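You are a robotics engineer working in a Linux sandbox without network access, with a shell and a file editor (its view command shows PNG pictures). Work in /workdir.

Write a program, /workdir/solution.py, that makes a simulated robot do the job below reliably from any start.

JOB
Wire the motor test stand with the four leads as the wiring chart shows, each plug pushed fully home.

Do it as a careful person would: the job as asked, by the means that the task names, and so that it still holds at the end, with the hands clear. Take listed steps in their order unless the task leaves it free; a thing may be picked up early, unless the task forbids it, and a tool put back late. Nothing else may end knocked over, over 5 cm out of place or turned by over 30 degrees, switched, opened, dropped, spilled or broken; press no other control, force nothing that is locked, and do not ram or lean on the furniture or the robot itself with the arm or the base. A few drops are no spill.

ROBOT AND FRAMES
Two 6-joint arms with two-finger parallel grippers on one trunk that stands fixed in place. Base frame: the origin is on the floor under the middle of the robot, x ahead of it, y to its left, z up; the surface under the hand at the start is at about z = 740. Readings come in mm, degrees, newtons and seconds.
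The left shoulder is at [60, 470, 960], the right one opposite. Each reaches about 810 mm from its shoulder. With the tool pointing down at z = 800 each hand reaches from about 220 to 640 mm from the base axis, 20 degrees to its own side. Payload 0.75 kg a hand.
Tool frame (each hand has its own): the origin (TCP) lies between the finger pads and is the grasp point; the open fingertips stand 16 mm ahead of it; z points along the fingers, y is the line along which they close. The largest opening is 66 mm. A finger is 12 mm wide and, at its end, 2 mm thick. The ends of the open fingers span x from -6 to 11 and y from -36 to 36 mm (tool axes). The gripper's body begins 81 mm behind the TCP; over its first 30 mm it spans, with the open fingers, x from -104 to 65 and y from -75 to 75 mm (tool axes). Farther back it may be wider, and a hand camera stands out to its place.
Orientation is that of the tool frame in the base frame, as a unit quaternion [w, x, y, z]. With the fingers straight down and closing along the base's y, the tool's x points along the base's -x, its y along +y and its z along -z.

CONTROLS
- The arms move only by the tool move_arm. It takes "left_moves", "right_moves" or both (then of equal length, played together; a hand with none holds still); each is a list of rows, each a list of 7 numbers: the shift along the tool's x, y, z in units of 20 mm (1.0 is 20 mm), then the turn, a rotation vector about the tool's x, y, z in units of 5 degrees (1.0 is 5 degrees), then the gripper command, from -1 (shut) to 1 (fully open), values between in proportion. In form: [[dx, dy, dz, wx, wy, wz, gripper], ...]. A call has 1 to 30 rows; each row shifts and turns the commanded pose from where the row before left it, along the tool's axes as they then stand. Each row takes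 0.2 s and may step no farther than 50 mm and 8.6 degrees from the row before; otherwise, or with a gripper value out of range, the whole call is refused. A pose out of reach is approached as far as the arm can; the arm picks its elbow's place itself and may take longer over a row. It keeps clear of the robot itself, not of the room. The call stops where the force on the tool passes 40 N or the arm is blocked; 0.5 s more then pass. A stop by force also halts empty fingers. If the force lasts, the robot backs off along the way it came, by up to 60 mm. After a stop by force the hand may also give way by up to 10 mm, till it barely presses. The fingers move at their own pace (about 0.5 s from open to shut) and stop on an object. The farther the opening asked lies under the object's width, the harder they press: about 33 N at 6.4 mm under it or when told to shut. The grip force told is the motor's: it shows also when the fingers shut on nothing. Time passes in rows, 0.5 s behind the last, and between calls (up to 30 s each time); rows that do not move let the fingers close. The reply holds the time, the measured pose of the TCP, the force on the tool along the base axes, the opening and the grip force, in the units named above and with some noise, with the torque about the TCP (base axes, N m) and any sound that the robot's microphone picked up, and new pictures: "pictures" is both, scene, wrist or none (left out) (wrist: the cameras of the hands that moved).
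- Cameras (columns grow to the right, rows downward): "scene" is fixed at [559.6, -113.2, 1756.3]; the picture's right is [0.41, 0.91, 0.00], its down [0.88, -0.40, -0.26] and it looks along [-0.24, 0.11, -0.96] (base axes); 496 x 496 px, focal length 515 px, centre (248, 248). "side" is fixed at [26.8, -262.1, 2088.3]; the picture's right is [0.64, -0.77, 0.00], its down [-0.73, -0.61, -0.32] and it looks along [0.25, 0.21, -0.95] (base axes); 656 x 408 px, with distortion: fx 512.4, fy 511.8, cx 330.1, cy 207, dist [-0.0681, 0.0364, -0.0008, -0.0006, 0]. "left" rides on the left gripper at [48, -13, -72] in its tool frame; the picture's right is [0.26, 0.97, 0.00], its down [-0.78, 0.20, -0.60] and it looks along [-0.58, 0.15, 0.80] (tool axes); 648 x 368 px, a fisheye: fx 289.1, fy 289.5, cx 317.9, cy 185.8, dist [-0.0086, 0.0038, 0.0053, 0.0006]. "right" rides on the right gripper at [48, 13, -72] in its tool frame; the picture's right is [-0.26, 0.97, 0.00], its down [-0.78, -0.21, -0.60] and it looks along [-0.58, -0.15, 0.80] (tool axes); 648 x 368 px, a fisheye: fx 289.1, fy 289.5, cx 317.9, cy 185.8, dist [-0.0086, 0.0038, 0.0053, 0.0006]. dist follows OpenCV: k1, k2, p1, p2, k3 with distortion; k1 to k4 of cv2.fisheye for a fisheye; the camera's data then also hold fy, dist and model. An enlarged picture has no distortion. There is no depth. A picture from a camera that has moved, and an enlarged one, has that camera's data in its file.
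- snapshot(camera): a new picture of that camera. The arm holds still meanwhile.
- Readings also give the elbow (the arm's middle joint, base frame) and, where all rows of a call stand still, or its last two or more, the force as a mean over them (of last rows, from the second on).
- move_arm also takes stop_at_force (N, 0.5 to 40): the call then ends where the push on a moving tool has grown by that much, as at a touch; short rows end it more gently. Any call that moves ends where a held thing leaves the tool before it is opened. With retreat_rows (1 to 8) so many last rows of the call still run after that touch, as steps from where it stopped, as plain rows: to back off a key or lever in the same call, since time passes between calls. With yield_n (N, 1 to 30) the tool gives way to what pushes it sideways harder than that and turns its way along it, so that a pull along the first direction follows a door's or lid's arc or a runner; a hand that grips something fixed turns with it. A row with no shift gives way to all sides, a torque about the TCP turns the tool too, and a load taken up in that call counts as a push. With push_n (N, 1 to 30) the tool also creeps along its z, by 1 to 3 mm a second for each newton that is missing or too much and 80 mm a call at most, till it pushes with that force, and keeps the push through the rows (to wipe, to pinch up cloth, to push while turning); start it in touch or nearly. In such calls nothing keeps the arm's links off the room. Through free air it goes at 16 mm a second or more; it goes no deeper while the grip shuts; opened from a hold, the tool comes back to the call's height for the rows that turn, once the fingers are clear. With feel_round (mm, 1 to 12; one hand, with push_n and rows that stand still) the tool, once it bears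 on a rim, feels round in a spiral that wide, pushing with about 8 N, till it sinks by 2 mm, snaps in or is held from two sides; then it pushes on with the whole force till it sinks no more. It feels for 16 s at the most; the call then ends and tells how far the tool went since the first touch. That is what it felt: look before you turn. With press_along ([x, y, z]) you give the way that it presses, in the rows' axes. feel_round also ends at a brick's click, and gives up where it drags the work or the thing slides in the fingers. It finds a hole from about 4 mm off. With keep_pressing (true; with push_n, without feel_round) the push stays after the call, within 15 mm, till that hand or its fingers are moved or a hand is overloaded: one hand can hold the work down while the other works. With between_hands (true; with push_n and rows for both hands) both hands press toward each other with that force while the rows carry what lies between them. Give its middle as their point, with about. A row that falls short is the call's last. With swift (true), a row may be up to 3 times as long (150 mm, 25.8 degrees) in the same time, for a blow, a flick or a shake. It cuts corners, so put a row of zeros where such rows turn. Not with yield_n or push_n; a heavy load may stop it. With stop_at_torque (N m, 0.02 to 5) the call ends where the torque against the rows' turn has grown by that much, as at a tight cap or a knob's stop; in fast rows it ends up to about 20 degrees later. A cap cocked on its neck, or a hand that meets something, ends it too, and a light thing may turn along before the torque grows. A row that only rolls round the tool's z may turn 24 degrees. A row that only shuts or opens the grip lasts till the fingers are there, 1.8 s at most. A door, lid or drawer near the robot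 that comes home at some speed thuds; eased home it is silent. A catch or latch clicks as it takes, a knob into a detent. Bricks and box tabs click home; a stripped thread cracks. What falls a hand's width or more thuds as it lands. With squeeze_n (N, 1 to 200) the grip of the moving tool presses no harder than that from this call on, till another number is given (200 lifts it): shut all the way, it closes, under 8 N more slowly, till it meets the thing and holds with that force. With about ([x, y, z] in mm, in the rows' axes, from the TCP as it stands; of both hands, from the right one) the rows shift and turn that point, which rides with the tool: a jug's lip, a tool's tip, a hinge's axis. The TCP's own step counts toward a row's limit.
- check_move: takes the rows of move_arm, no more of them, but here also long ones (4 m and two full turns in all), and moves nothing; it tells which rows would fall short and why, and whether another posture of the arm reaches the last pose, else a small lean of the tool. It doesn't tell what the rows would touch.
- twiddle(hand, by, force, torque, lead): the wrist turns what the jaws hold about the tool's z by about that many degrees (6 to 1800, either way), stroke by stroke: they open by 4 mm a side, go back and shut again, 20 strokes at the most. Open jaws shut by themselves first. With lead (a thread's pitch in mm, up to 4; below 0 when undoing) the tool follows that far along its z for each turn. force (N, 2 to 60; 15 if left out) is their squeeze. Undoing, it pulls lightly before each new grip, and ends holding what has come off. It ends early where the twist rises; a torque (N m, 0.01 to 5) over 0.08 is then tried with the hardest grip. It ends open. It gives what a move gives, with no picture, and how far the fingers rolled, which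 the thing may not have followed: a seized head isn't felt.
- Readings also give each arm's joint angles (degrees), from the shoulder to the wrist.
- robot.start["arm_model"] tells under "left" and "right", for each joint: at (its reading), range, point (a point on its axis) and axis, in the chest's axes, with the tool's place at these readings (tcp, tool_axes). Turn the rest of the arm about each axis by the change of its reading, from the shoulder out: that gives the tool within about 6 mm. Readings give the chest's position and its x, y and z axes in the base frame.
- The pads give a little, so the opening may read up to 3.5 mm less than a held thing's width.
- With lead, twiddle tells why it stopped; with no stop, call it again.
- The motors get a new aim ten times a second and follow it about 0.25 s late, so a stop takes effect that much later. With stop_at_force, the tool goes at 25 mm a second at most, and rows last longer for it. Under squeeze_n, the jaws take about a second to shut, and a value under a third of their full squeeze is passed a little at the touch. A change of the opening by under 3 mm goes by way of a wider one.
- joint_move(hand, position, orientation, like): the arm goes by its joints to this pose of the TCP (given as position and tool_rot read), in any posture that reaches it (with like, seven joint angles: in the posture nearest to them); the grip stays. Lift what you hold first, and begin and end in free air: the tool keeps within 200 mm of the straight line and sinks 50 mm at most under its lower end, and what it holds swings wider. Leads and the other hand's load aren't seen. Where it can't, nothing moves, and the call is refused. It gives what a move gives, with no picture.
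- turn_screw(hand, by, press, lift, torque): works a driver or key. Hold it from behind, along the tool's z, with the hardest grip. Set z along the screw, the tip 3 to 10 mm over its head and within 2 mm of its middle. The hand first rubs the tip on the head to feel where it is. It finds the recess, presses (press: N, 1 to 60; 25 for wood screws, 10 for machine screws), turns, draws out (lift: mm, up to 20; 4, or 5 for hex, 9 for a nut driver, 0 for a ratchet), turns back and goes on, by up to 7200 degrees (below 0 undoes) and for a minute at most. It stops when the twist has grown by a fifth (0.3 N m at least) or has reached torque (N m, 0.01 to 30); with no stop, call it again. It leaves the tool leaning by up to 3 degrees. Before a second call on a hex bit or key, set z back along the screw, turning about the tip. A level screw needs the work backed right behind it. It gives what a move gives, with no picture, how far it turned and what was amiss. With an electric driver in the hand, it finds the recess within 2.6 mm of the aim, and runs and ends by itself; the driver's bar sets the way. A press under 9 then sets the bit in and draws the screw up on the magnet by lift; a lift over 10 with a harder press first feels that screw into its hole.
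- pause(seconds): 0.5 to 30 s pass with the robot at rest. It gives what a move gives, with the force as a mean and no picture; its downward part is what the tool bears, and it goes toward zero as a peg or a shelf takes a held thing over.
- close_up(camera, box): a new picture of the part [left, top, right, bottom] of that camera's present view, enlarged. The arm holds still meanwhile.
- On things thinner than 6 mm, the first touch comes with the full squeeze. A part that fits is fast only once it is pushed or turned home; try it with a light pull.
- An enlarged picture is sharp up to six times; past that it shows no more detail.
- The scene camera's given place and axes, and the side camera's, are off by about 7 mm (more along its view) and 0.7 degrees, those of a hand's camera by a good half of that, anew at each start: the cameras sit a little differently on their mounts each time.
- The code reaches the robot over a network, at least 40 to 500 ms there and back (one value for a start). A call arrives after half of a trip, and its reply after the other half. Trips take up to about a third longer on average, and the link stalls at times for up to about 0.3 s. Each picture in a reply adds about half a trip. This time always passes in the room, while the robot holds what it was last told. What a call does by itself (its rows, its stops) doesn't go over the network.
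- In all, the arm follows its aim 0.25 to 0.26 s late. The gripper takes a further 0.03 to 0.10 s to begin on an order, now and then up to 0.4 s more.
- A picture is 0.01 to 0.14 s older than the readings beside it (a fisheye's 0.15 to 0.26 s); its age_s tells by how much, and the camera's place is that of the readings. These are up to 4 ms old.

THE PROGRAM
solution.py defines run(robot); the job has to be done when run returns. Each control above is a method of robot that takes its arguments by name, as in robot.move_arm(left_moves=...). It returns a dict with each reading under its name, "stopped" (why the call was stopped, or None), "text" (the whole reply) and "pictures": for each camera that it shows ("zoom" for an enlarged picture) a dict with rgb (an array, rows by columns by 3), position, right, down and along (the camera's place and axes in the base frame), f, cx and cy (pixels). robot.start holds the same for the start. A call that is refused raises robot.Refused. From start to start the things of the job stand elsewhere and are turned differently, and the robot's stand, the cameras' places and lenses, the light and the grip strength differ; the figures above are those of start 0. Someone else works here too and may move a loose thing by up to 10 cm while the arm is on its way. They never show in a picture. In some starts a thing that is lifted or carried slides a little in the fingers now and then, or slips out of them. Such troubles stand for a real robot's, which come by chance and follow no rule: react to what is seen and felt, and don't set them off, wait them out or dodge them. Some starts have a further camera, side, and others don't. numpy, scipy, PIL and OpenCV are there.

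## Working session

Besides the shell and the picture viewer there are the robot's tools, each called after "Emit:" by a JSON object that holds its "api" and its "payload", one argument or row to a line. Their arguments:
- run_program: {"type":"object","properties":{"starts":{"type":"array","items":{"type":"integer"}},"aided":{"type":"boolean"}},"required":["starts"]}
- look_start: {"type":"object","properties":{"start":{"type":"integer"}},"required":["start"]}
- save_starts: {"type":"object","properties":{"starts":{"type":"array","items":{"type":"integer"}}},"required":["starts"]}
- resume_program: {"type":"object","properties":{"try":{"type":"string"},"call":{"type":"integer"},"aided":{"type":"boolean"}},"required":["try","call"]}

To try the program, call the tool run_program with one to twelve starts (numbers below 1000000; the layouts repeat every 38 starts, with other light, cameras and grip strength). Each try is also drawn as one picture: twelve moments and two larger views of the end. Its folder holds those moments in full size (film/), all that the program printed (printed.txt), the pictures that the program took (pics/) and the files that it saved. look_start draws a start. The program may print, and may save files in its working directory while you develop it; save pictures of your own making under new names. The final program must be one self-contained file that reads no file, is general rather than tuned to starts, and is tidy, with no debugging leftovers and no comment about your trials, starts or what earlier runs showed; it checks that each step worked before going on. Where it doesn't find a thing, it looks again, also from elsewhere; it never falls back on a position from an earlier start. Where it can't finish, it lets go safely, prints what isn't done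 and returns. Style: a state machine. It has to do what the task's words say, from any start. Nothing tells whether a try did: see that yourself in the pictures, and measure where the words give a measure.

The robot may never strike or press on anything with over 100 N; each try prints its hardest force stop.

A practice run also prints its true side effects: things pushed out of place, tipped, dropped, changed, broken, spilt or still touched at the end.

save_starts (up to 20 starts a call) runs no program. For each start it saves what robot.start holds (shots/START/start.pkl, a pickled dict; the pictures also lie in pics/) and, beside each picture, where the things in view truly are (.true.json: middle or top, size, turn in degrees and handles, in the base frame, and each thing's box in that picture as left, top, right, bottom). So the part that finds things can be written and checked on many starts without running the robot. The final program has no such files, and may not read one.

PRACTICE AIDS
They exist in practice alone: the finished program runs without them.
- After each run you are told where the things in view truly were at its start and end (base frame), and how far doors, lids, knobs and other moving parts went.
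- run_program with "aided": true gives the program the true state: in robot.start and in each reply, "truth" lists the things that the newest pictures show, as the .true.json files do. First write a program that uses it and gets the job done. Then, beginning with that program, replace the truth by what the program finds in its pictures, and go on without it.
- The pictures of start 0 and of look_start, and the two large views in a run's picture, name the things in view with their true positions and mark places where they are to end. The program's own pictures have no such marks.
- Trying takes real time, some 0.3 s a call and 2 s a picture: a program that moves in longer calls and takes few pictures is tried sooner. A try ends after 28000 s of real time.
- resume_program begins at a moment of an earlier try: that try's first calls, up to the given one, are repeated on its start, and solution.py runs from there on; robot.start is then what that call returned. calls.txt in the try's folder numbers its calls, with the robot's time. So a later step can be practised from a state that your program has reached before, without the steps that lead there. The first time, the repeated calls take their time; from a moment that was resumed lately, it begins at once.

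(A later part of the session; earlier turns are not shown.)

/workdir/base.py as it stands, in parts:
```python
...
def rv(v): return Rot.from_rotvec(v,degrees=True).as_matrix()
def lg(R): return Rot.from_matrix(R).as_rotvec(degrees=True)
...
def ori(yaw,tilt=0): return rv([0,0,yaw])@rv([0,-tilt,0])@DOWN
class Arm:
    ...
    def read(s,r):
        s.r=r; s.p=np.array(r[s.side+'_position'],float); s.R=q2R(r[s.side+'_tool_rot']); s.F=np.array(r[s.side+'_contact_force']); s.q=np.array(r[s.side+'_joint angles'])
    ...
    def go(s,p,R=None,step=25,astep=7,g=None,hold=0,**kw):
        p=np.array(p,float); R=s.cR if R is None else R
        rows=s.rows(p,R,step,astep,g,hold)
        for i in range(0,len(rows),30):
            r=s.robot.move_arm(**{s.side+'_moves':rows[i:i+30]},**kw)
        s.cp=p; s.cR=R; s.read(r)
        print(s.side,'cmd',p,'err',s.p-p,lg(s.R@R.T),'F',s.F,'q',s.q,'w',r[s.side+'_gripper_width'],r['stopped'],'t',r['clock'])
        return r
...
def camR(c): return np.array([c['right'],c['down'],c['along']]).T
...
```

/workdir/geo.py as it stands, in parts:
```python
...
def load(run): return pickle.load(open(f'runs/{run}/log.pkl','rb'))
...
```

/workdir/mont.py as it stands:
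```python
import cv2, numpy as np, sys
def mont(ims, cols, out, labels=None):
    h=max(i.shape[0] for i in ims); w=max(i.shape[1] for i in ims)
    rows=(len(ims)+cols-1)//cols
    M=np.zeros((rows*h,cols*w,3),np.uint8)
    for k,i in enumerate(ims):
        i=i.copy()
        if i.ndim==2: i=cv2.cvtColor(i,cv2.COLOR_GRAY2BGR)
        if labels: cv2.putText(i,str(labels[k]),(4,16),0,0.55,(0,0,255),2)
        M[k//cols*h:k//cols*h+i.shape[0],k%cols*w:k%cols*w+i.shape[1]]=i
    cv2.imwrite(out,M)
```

View /workdir/v/a.png

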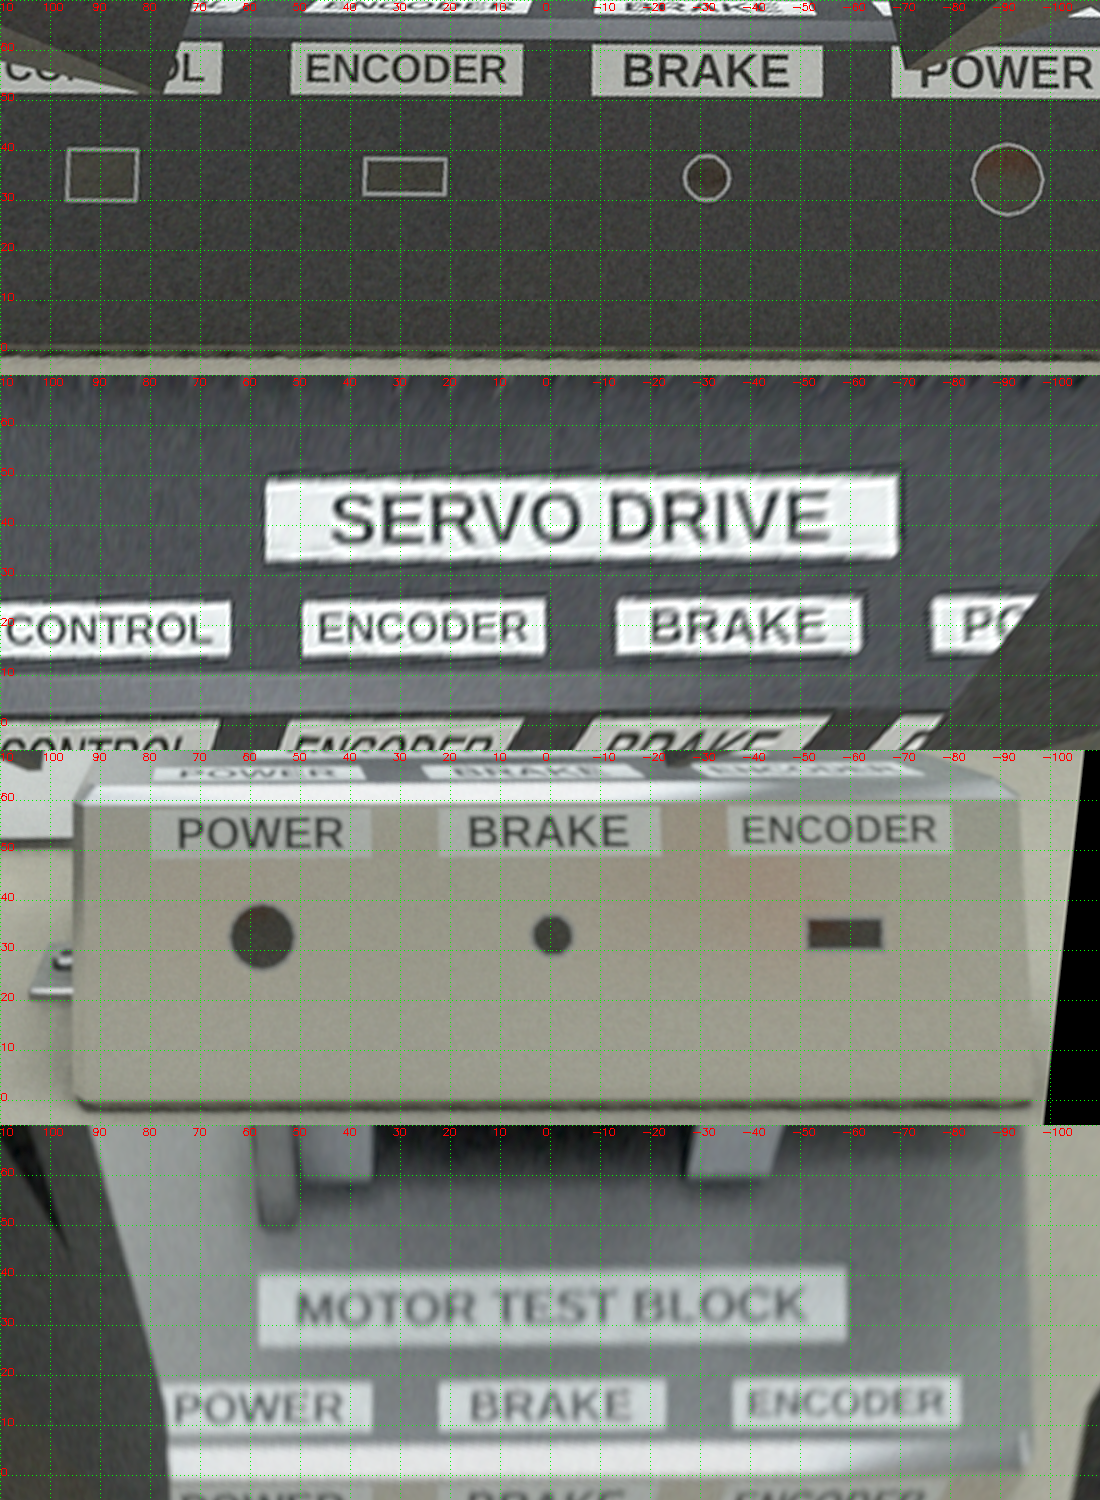

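View /workdir/v/b.png

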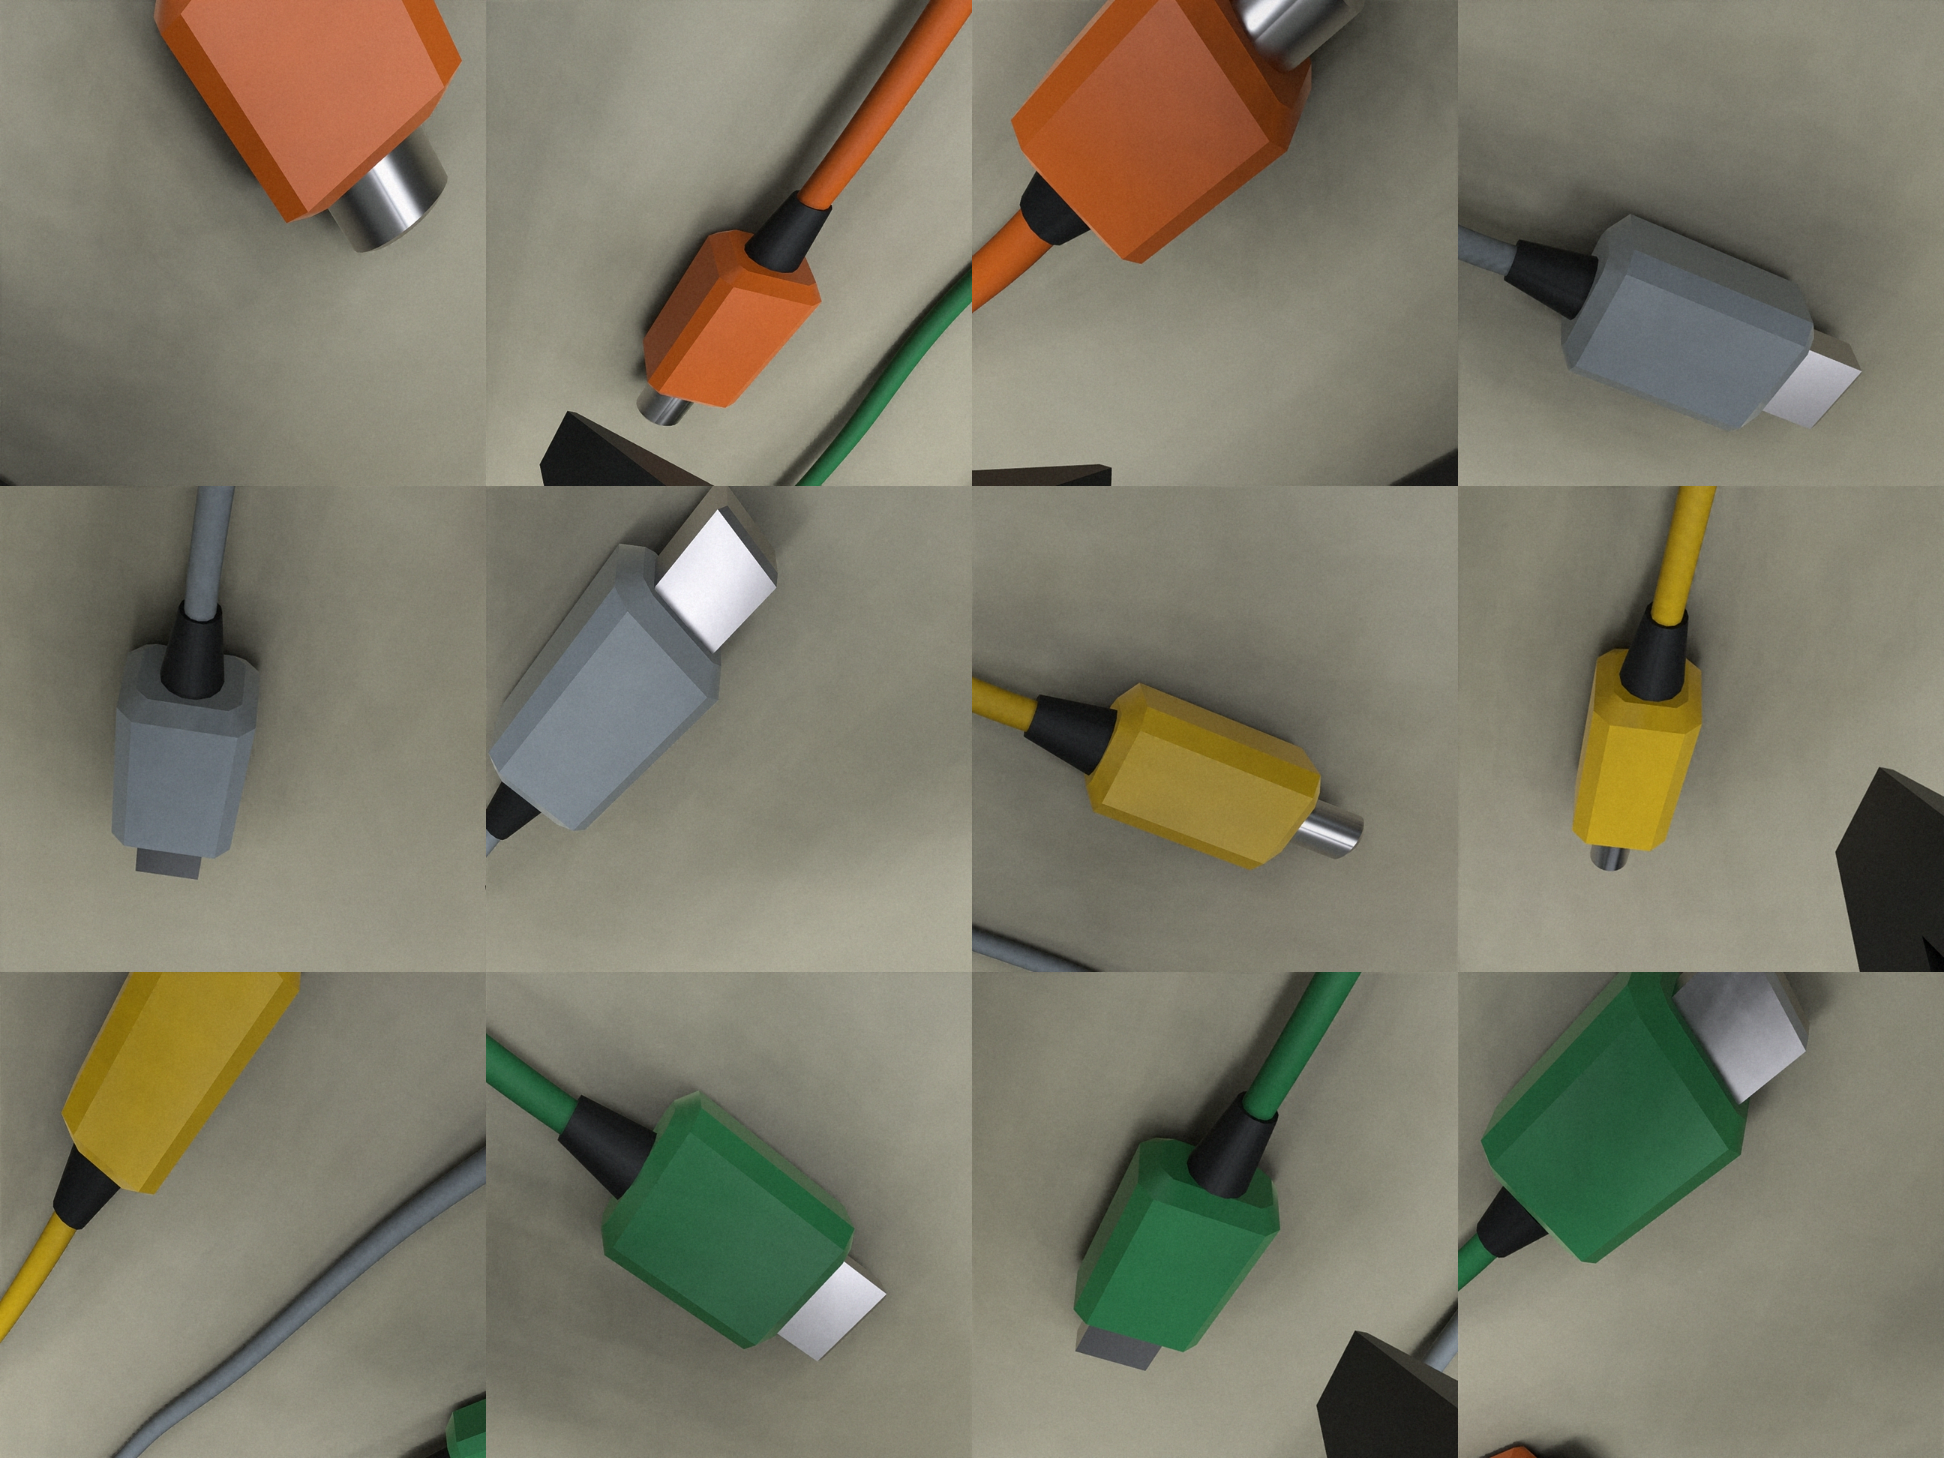

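```bash
cd /workdir; cat > kin.py <<'E'
import numpy as np
from scipy.spatial.transform import Rotation as Rot
class Kin:
    J=[0,1,3,4,5,6]
    def __init__(s,start,side):
        m=start['arm_model'][side]
        s.at=np.array(m['at'])[s.J]; s.lim=np.array(m['range'])[s.J]
        s.pt=np.array(m['point'])[s.J]+start['chest position']; s.ax=np.array(m['axis'])[s.J]; s.ax/=np.linalg.norm(s.ax,axis=1)[:,None]
        s.tcp=np.array(m['tcp'])+start['chest position']; s.R0=Rot.from_matrix(np.array(m['tool_axes']).T).as_matrix()
    def fk(s,q):
        Rs=Rot.from_rotvec(s.ax*(np.array(q)-s.at)[:,None],degrees=True).as_matrix()
        R=np.eye(3); t=np.zeros(3); A=[];P=[]
        for Ri,p,a in zip(Rs,s.pt,s.ax):
            A.append(R@a); P.append(R@p+t)
            t=t+R@(p-Ri@p); R=R@Ri
        p=R@s.tcp+t; A=np.array(A)
        return p,R@s.R0,np.r_[np.cross(A,p-np.array(P)).T*np.pi/180,A.T]
    def ik(s,p,R,q):
        q=np.array(q,float)
        for i in range(40):
            pp,RR,J=s.fk(q); e=np.r_[p-pp,Rot.from_matrix(R@RR.T).as_rotvec(degrees=True)]
            if np.abs(e).max()<1e-3: break
            d=np.linalg.solve(J.T@J+1e-3*np.eye(6),J.T@e); q+=d*min(1,15/np.abs(d).max())
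        return q
E
python3 - <<'E'
from geo import *
from kin import Kin
st=pickle.load(open('shots/9/start.pkl','rb'))
for run in ['004_start9','005_start9']:
  for c in load(run)[::2]:
    K=Kin(st,c['side']); p,R,J=K.fk(c['q'][K.J]); print(c['side'],p-c['p'],lg(R@c['R'].T), K.ik(c['p'],c['R'],c['q'][K.J])-c['q'][K.J], c['R'].T@(c['position']-c['p']))
E
```

```text
left [ 0.19 -0.27 -0.21] [0.04 0.04 0.06] [-0.   -0.11  0.12 -0.01 -0.06 -0.06] [ 48.04 -13.03 -72.21]
left [-0.26  0.04  0.15] [-0. -0. -0.] [-0.03  0.05 -0.04  0.   -0.01 -0.02] [ 47.89 -12.68 -72.54]
left [-0.01 -0.14  0.19] [ 0.02 -0.03  0.09] [-0.07  0.01  0.03 -0.27 -0.07  0.16] [ 48.33 -13.05 -72.64]
left [ 0.44  0.27 -0.27] [ 0.12 -0.03  0.05] [ 0.01 -0.09  0.13  0.12 -0.08 -0.1 ] [ 47.95 -12.8  -72.47]
right [-0.   -0.47  0.11] [ 0.05 -0.   -0.11] [ 0.03  0.05 -0.07  0.01 -0.02 -0.11] [ 48.6   13.68 -71.3 ]
left [ 0.08 -0.29 -0.46] [0.09 0.08 0.04] [-0.02 -0.15  0.14 -0.02 -0.12 -0.02] [ 47.86 -13.17 -72.44]
left [-0.34 -0.4  -0.16] [ 0.03 -0.02 -0.01] [-0.11 -0.02 -0.02  0.11 -0.02 -0.17] [ 48.35 -13.   -72.47]
left [-0.26 -0.4  -0.16] [-0.    0.03  0.02] [-0.04 -0.08  0.13 -0.04 -0.08 -0.01] [ 47.91 -12.82 -72.61]
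left [-0.29  0.2   0.1 ] [ 0.01 -0.02  0.06] [-0.04  0.04 -0.06 -0.1  -0.07  0.01] [ 48.06 -12.71 -72.49]
left [0.26 0.14 0.12] [ 0.04 -0.02 -0.04] [ 0.02 -0.01  0.03  0.03 -0.01  0.05] [ 47.79 -13.11 -72.56]
left [ 0.01 -0.15 -0.33] [ 0.05 -0.02  0.  ] [-0.02 -0.26  0.45  0.06 -0.2   0.05] [ 48.65 -14.1  -73.03]
left [ 0.48 -0.32  0.55] [-0.06 -0.07  0.07] [ 0.    0.04  0.08 -0.01 -0.04 -0.06] [ 48.13 -12.74 -72.81]
left [ 0.11 -0.29  0.29] [ 0.04 -0.06 -0.11] [-0.06  0.04  0.05  0.23 -0.01 -0.17] [ 47.84 -12.52 -72.6 ]
left [ 0.24 -0.24  0.48] [ 0.03 -0.02 -0.1 ] [-0.02 -0.    0.11  0.06 -0.1   0.07] [ 48.44 -13.19 -72.72]
left [-0.01 -0.04 -0.02] [-0.01  0.02  0.07] [-0.   -0.01  0.02 -0.02 -0.03 -0.05] [ 48.1  -12.76 -72.96]
left [ 0.1  -0.16  0.26] [-0.07 -0.06  0.03] [-0.    0.03 -0.03 -0.17  0.06  0.13] [ 48.21 -12.52 -72.45]
right [ 0.46 -0.03  0.31] [ 0.04 -0.05  0.01] [0.04 0.01 0.03 0.02 0.04 0.04] [ 48.35  13.4  -71.97]
right [ 0.29 -0.01  0.69] [ 0.03 -0.04 -0.11] [ 0.02 -0.03  0.19  0.01 -0.14 -0.01] [ 48.78  13.34 -72.15]
right [ 0.28 -0.15 -0.44] [-0.07  0.05 -0.12] [ 0.01 -0.05  0.02  0.09  0.03 -0.17] [ 48.12  12.83 -71.67]
```

```bash
cd /workdir; python3 - <<'E'
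# colour statistics over all starts (wrist cameras), relative to the table
import json,cv2,numpy as np
from mont import mont
S={}; tiles=[]
for k in range(38):
  for cam in ['left','right']:
    im=cv2.imread(f'shots/{k}/pics/000_{cam}.png')[...,::-1].astype(float)
    top=im[:110,200:450].reshape(-1,3); br=top.sum(1); tab=np.median(top[br>np.percentile(br,50)],0)
    S.setdefault('table',[]).append(np.r_[np.log(tab[0]/tab[1]),np.log(tab[2]/tab[1]),tab[1]])
    for t in json.load(open(f'shots/{k}/pics/000_{cam}.true.json'))['things']:
        if 'plug' in t['name']:
            l,tp,r,b=t['box']
            if min(r-l,b-tp)<18 or tp<3: continue
            c=np.median(im[(tp+b)//2-2:(tp+b)//2+3,(l+r)//2-2:(l+r)//2+3].reshape(-1,3),0)
            if c.max()<60: continue
            c=(c+4)/(tab+4)
            S.setdefault(t['name'],[]).append(np.r_[np.log(c[0]/c[1]),np.log(c[2]/c[1]),c[1]])
np.set_printoptions(precision=2,suppress=True)
for n,v in S.items(): print(n,len(v),'\n',np.percentile(v,[0,3,20,50,80,97,100],axis=0).T)
mont([cv2.resize(cv2.imread(f'shots/{k}/pics/000_{c}.png'),(324,184),interpolation=cv2.INTER_AREA) for k in range(0,38,2) for c in ['left','right']][:36],6,'v/a.png')
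E
```

```text
Traceback (most recent call last):
  File "<stdin>", line 12, in <module>
KeyError: 'box'
```

View /workdir/v/a.png

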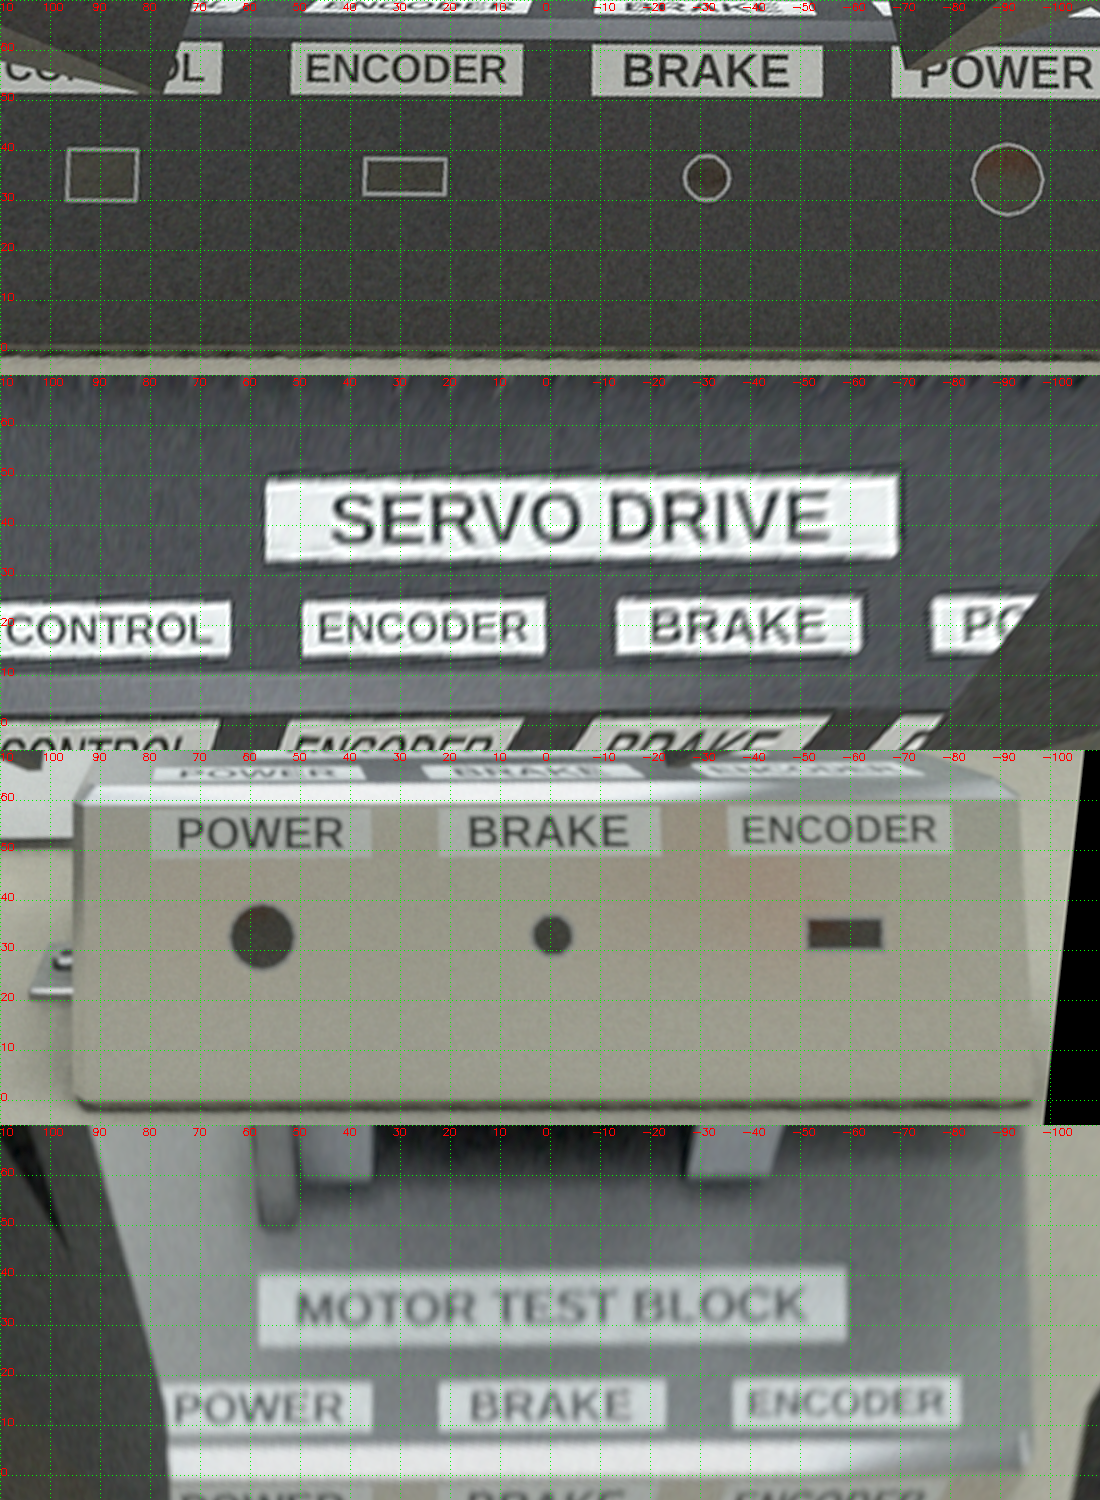

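```bash
cd /workdir; python3 - <<'E'
import json,cv2,numpy as np
from mont import mont
S={}; tiles=[]
for k in range(38):
  for cam in ['left','right']:
    im=cv2.imread(f'shots/{k}/pics/000_{cam}.png')[...,::-1].astype(float)
    top=im[:110,200:450].reshape(-1,3); br=top.sum(1); tab=np.median(top[br>np.percentile(br,50)],0)
    S.setdefault('table',[]).append(np.r_[np.log(tab[0]/tab[1]),np.log(tab[2]/tab[1]),tab[1]])
    for t in json.load(open(f'shots/{k}/pics/000_{cam}.true.json'))['things']:
        if 'plug' in t['name'] and 'box' in t:
            l,tp,r,b=t['box']
            if min(r-l,b-tp)<18 or tp<3: continue
            c=np.median(im[(tp+b)//2-2:(tp+b)//2+3,(l+r)//2-2:(l+r)//2+3].reshape(-1,3),0)
            if c.max()<60: continue
            c=(c+4)/(tab+4)
            S.setdefault(t['name'],[]).append(np.r_[np.log(c[0]/c[1]),np.log(c[2]/c[1]),c[1]])
np.set_printoptions(precision=2,suppress=True)
for n,v in S.items(): print(n,len(v),'\n',np.percentile(v,[0,3,20,50,80,97,100],axis=0).T)
mont([cv2.resize(cv2.imread(f'shots/{k}/pics/000_{c}.png'),(324,184),interpolation=cv2.INTER_AREA) for k in range(0,38,2) for c in ['left','right']][:36],6,'v/a.png')
E
```

```text
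table 76 
 [[ -0.05  -0.04   0.01   0.04   0.07   0.1    0.14]
 [ -0.25  -0.23  -0.18  -0.15  -0.11  -0.09  -0.07]
 [138.   158.5  183.   209.   232.   252.75 255.  ]]
orange plug 126 
 [[ 0.29  0.3   0.4   0.51  0.58  0.63  0.65]
 [-0.97 -0.79 -0.59 -0.47 -0.33 -0.2  -0.13]
 [ 0.54  0.59  0.63  0.68  0.72  0.78  0.82]]
grey plug 89 
 [[-0.09 -0.08 -0.08 -0.07 -0.07 -0.05 -0.01]
 [-0.01  0.13  0.14  0.15  0.16  0.16  0.17]
 [ 0.31  0.75  0.83  0.88  0.93  0.98  1.01]]
yellow plug 75 
 [[-0.05 -0.03  0.01  0.1   0.13  0.15  0.16]
 [-1.39 -1.33 -1.07 -0.76 -0.57 -0.39 -0.32]
 [ 0.77  0.92  0.99  1.03  1.06  1.11  1.12]]
green plug 78 
 [[-0.99 -0.92 -0.85 -0.72 -0.56 -0.46 -0.39]
 [-0.4  -0.37 -0.34 -0.29 -0.2  -0.14 -0.13]
 [ 0.68  0.72  0.77  0.81  0.85  0.89  0.9 ]]
```

View /workdir/v/a.png

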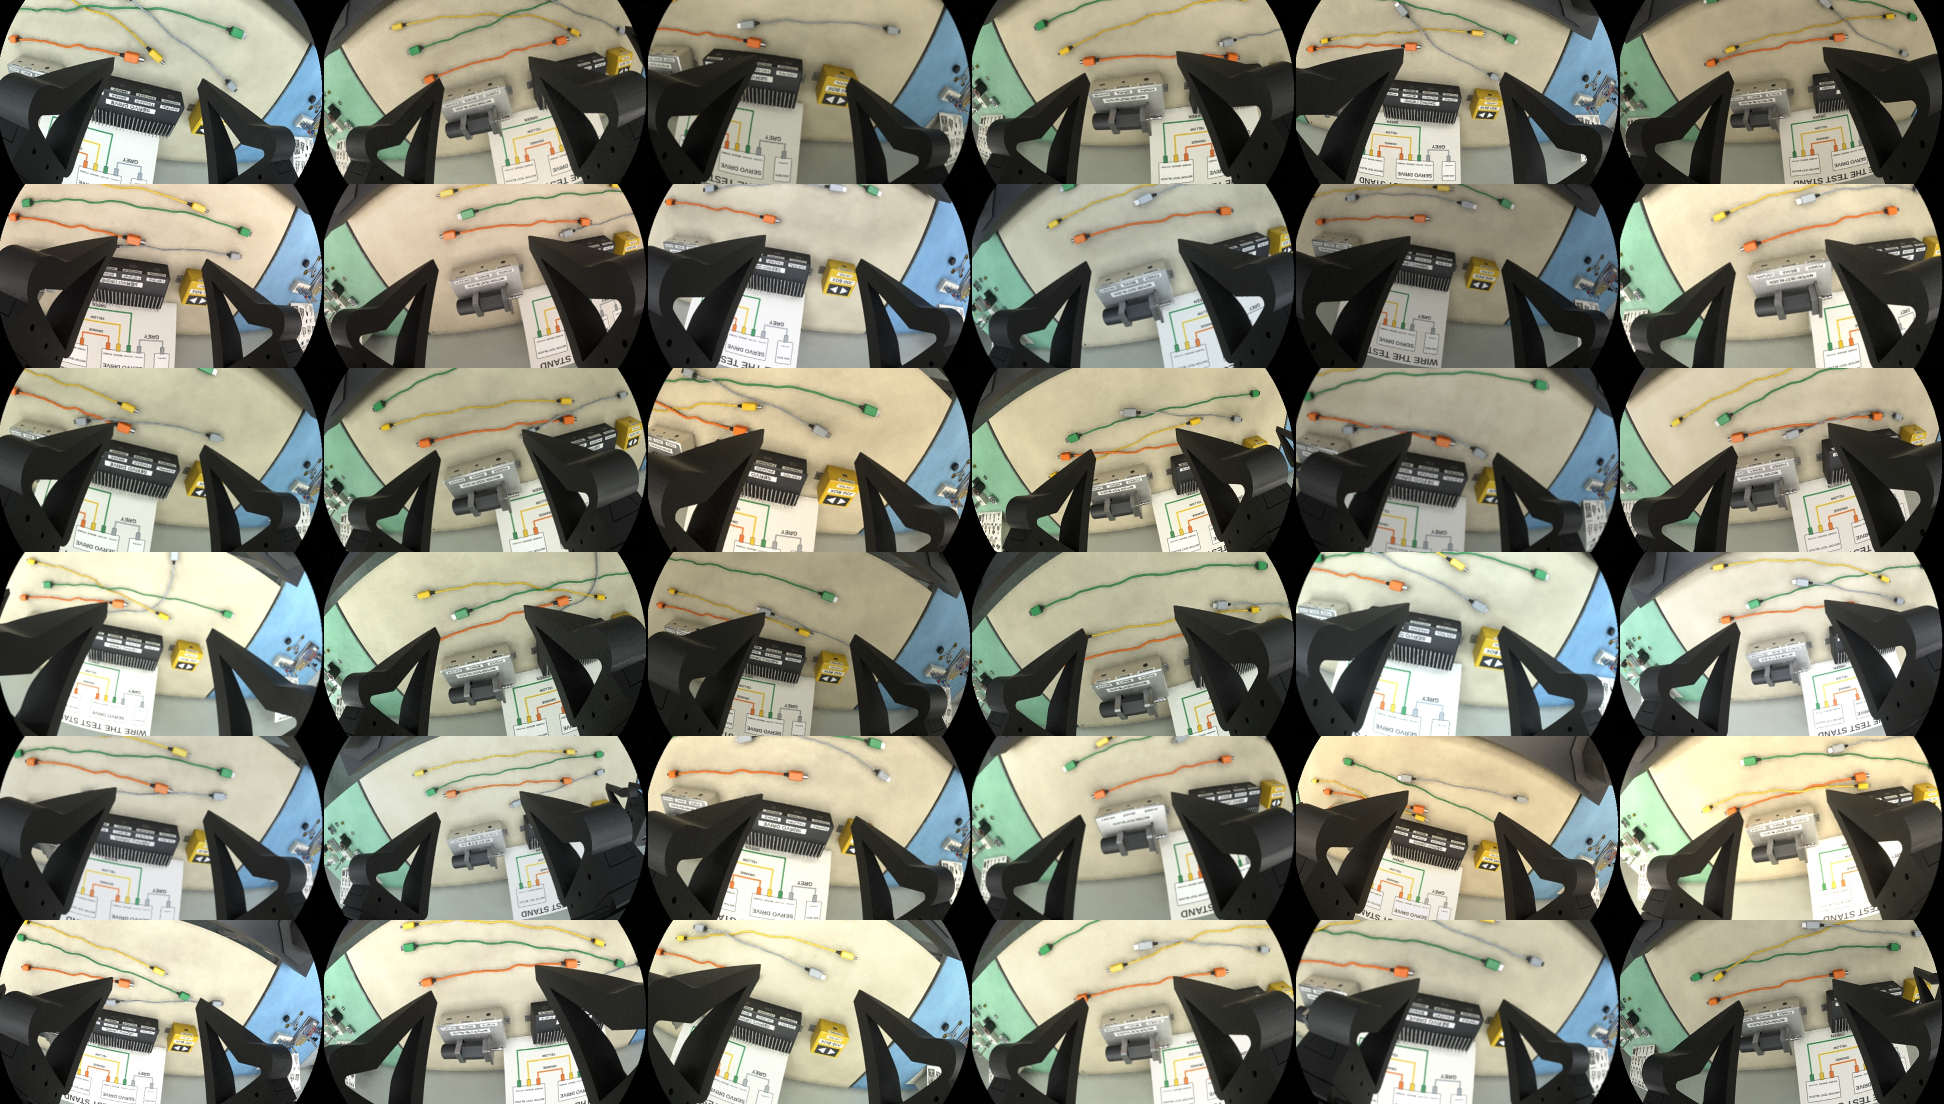

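```bash
cd /workdir; python3 - <<'E'
from geo import *
L=load('004_start9')
ims=[]
for i in [5,6]:
    c=L[i]; print(c['f'],c['cx'],c['cy'],c['w'])
    im=c['rgb'][...,::-1].astype(float)
    im=cv2.GaussianBlur(im,(0,0),1.0)
    im=(255*np.clip(im/110,0,1)**0.7).astype(np.uint8)[190:]
    im=cv2.resize(im,None,fx=2,fy=2,interpolation=cv2.INTER_CUBIC)
    ims.append(im)
mont(ims,1,'v/a.png')
E
```

```text
356.6 306.2 328.4 66.0
356.6 306.2 328.4 21.0
```

View /workdir/v/a.png

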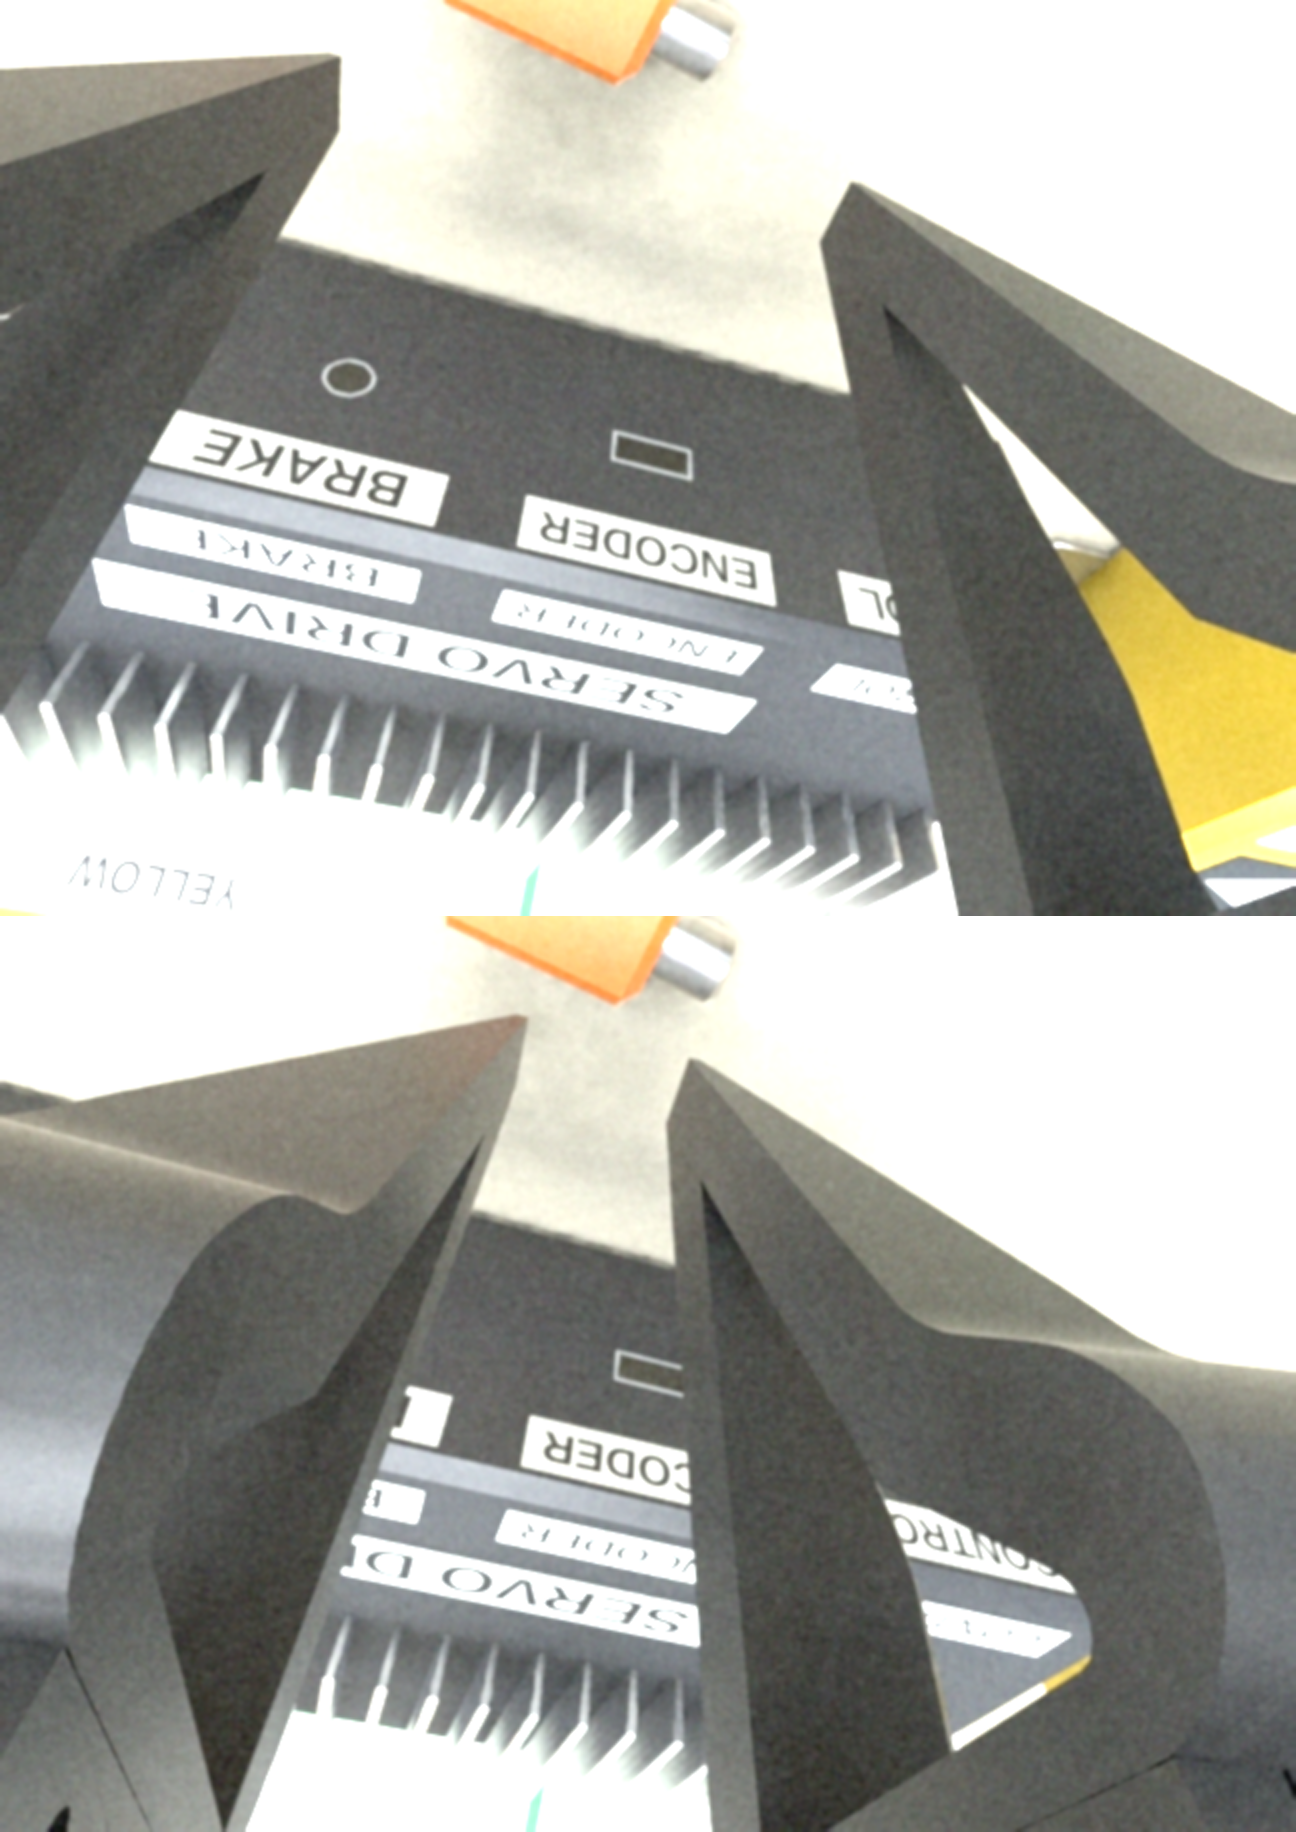

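```bash
cd /workdir; python3 - <<'E'
from geo import *
from scipy.optimize import least_squares
L=load('004_start9')
st=pickle.load(open('shots/9/start.pkl','rb'))
c=L[5]; Rc=c['R'].T@camR(c); tc=c['R'].T@(c['position']-c['p']); print(Rc,tc)
pk={(66,-1):dict(ni=(340,58),no=(330,54),fi=(339,131),fe=(0,715),oe=(0,71),ne=(0,165)),
(66,1):dict(ni=(852,182),fi=(820,243),fe=(958,914),oe=(1296,415),ne=(1220,460)),
(21.45,-1):dict(ni=(527,102),no=(518,98),fi=(519,164),fe=(247,914),oe=(0,199),ne=(345,296)),
(21.45,1):dict(ni=(691,142),fi=(667,207),fe=(712,914),oe=(1160,434),ne=(915,406))}
def pr(P,t):
    X=(np.array(P)-t)@Rc; return np.array([c['f']*X[0]/X[2]+c['cx'],c['f']*X[1]/X[2]+c['cy']])
def res(x):
    t=tc+x[:3]; hw,th,sf,sn,so,sy=x[3:9]; r=[]
    for (w,s),d in pk.items():
        U={k:np.array(v)/2+[0,190] for k,v in d.items()}
        y=s*w/2
        P=dict(ni=[hw,y,16],fi=[-hw,y,16],no=[hw,y+s*th,16])
        for k in P:
            if k in U: r+=list(pr(P[k],t)-U[k])
        for k,a,dd in [('fe','fi',[-sf,0,-1]),('ne','ni',[sn,0,-1]),('oe','no',[so,s*sy,-1])]:
            A=pr(P[a],t); B=pr(np.array(P[a])+30*np.array(dd),t); n=(B-A)[::-1]*[1,-1]; r.append(n@(U[k]-A)/np.linalg.norm(n))
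    r.append((so-sn)*20)
    return r
s=least_squares(res,[0,0,0,6,2,.2,.3,.3,.3]); print(np.round(s.x,3).tolist(),s.fun)
E
```

```text
[[ 0.26 -0.78 -0.58]
 [ 0.97  0.21  0.15]
 [ 0.   -0.6   0.8 ]] [ 48.02 -12.96 -72.88]
[-6.369, 5.614, 5.541, 4.617, -0.83, 0.139, 0.282, 0.264, 0.346] [ -8.16  -1.03  -8.49  -2.49   0.44   1.85  14.09  15.08   4.35  -7.82   0.08  -6.23  -2.25  -6.61  -9.75  -0.26  -8.62  -0.13 -10.74   1.34  -0.79   2.69
 -27.47 -31.26   0.64  -7.54   0.33  -6.04  -1.93  24.89  10.47   3.11  -0.36]
```

```bash
cd /workdir; python3 - <<'E'
from geo import *
from scipy.optimize import least_squares
L=load('004_start9')
c=L[5]; Rc=c['R'].T@camR(c); tc=c['R'].T@(c['position']-c['p'])
pk={(66,-1):dict(ni=(340,58),no=(330,54),fi=(339,131),fe=(0,715),oe=(0,71),ne=(0,165)),
(66,1):dict(ni=(852,182),fi=(820,243),fe=(958,914),oe=(1296,415),ne=(1220,460)),
(21.45,-1):dict(ni=(527,102),no=(518,98),fi=(519,164),fe=(247,914),oe=(0,199),ne=(345,296)),
(21.45,1):dict(ni=(691,142),fi=(667,207),fe=(712,914),oe=(1160,434),ne=(915,406))}
def pr(P,t,R):
    X=(np.array(P)-t)@R; return np.array([c['f']*X[0]/X[2]+c['cx'],c['f']*X[1]/X[2]+c['cy']])
def res(x):
    t=tc+x[:3]; hw,th,sf,sn,so,sy,si,w0=x[3:11]; r=[]; R=rv(x[11:14])@Rc
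    for (w,s),d in pk.items():
        U={k:np.array(v)/2+[0,190] for k,v in d.items()}
        y=s*(w+w0)/2
        P=dict(ni=[hw,y,16],fi=[-hw,y,16],no=[hw,y+s*th,16])
        for k in P:
            if k in U: r+=list(pr(P[k],t,R)-U[k])
        for k,a,dd in [('fe','fi',[-sf,s*si,-1]),('ne','ni',[sn,s*si,-1]),('oe','no',[so,s*sy,-1])]:
            A=pr(P[a],t,R); B=pr(np.array(P[a])+30*np.array(dd),t,R); n=(B-A)[::-1]*[1,-1]; r.append(n@(U[k]-A)/np.linalg.norm(n))
    r.append((so-sn)*5); r+=list(x[11:14]/.8)
    return r
s=least_squares(res,[0,0,0,6,2,.2,.3,.3,.3,0,0,0,0,0]); print(np.round(s.x,3).tolist(),s.fun)
E
```

```text
[-7.737, 4.494, 5.445, 4.8, 1.325, 0.384, 0.188, 0.184, 0.466, 0.106, -0.481, 0.284, 0.612, 0.562] [ 0.89 -0.23  0.23 -0.14  0.15  0.39  0.77 -0.16 -0.74  0.18 -1.07  1.07 -1.78  0.88 -1.68 -0.13  0.26  0.02 -2.31  3.06 -0.57  0.74  2.53 -2.53 -0.02 -0.23
 -0.46  0.76 -1.08  0.78 -0.13 -0.33 -0.02  0.36  0.77  0.7 ]
```

```bash
cd /workdir; cat base.py kin.py > solution.py; cat >> solution.py <<'E'
def rows_to(A,poses):
    rows=[]
    for p,R in poses:
        rows.append([float(x) for x in [*(A.cR.T@(p-A.cp)/20),*(lg(A.cR.T@R)/5),A.g]]); A.cp=p; A.cR=R
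    return rows
def run(robot):
    rng=np.random.default_rng(0); D=[]
    r=robot.close_up(camera='left',box=[200,0,400,100]); print(list(r), r['text'])
    for side,sg in [('left',1),('right',-1)]:
        A=Arm(robot,side); K=Kin(robot.start,side)
        A.go([330,sg*250,950],ori(0)); A.go([400,sg*120,850],ori(0,25))
        q0=K.ik(A.cp,A.cR,A.q[K.J])
        def play(qs,tag):
            r=robot.move_arm(**{side+'_moves':rows_to(A,[K.fk(q)[:2] for q in qs])}); A.read(r)
            q=K.ik(A.p,A.R,qs[-1]); J=K.fk(q)[2]
            D.append(dict(side=side,tag=tag,qc=qs[-1],q=q,qr=A.q[K.J],F=A.F,T=r[side+'_torque'],J=J,e=A.p-A.cp,t=r['clock']))
        for k in range(30):
            q=q0+rng.uniform(-1.5,1.5,6); play([q]*3,'step')
        amp=np.array([.5,.6,1.,.6,.6,.5])
        for name,seq in [('fast',[1.5,-1.3,1.1,-.9,.7,-.55,.4,-.3,.2,-.1,0]),('slow',np.repeat([1,-.8,.6,-.45,.3,-.2,.1,0],2)),('big',[3,-2.6,2.2,-1.8,1.5,-1.2,1,-.8,.6,-.45,.3,-.15,0])]:
            for k in range(10):
                q=q0+rng.uniform(-1.5,1.5,6); play([q]+[q+amp*s for s in seq],name)
        A.go([330,sg*300,950],ori(0))
    pickle.dump(D,open('log.pkl','wb'))
    A=Arm(robot,'left'); A.cp=np.array([330.,300,950]); A.cR=ori(0)
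    A.go([250,330,790],ori(0,20),hold=3)
    r=A.go([250,330,735],step=5,stop_at_force=5); print(r['text'])
    r=A.go(A.cp,hold=3)
    r=A.go(A.cp+[0,0,40],hold=3)
    r=robot.move_arm(left_moves=[[0,0,0,0,0,0,1]]*3,push_n=5,press_along=[0.34,0,0.94],feel_round=2); print(r['text'])
    r=A.go(A.cp,hold=3)
    r=A.go(A.cp+[0,0,40],hold=3)
E
```

```text
(no output)
```

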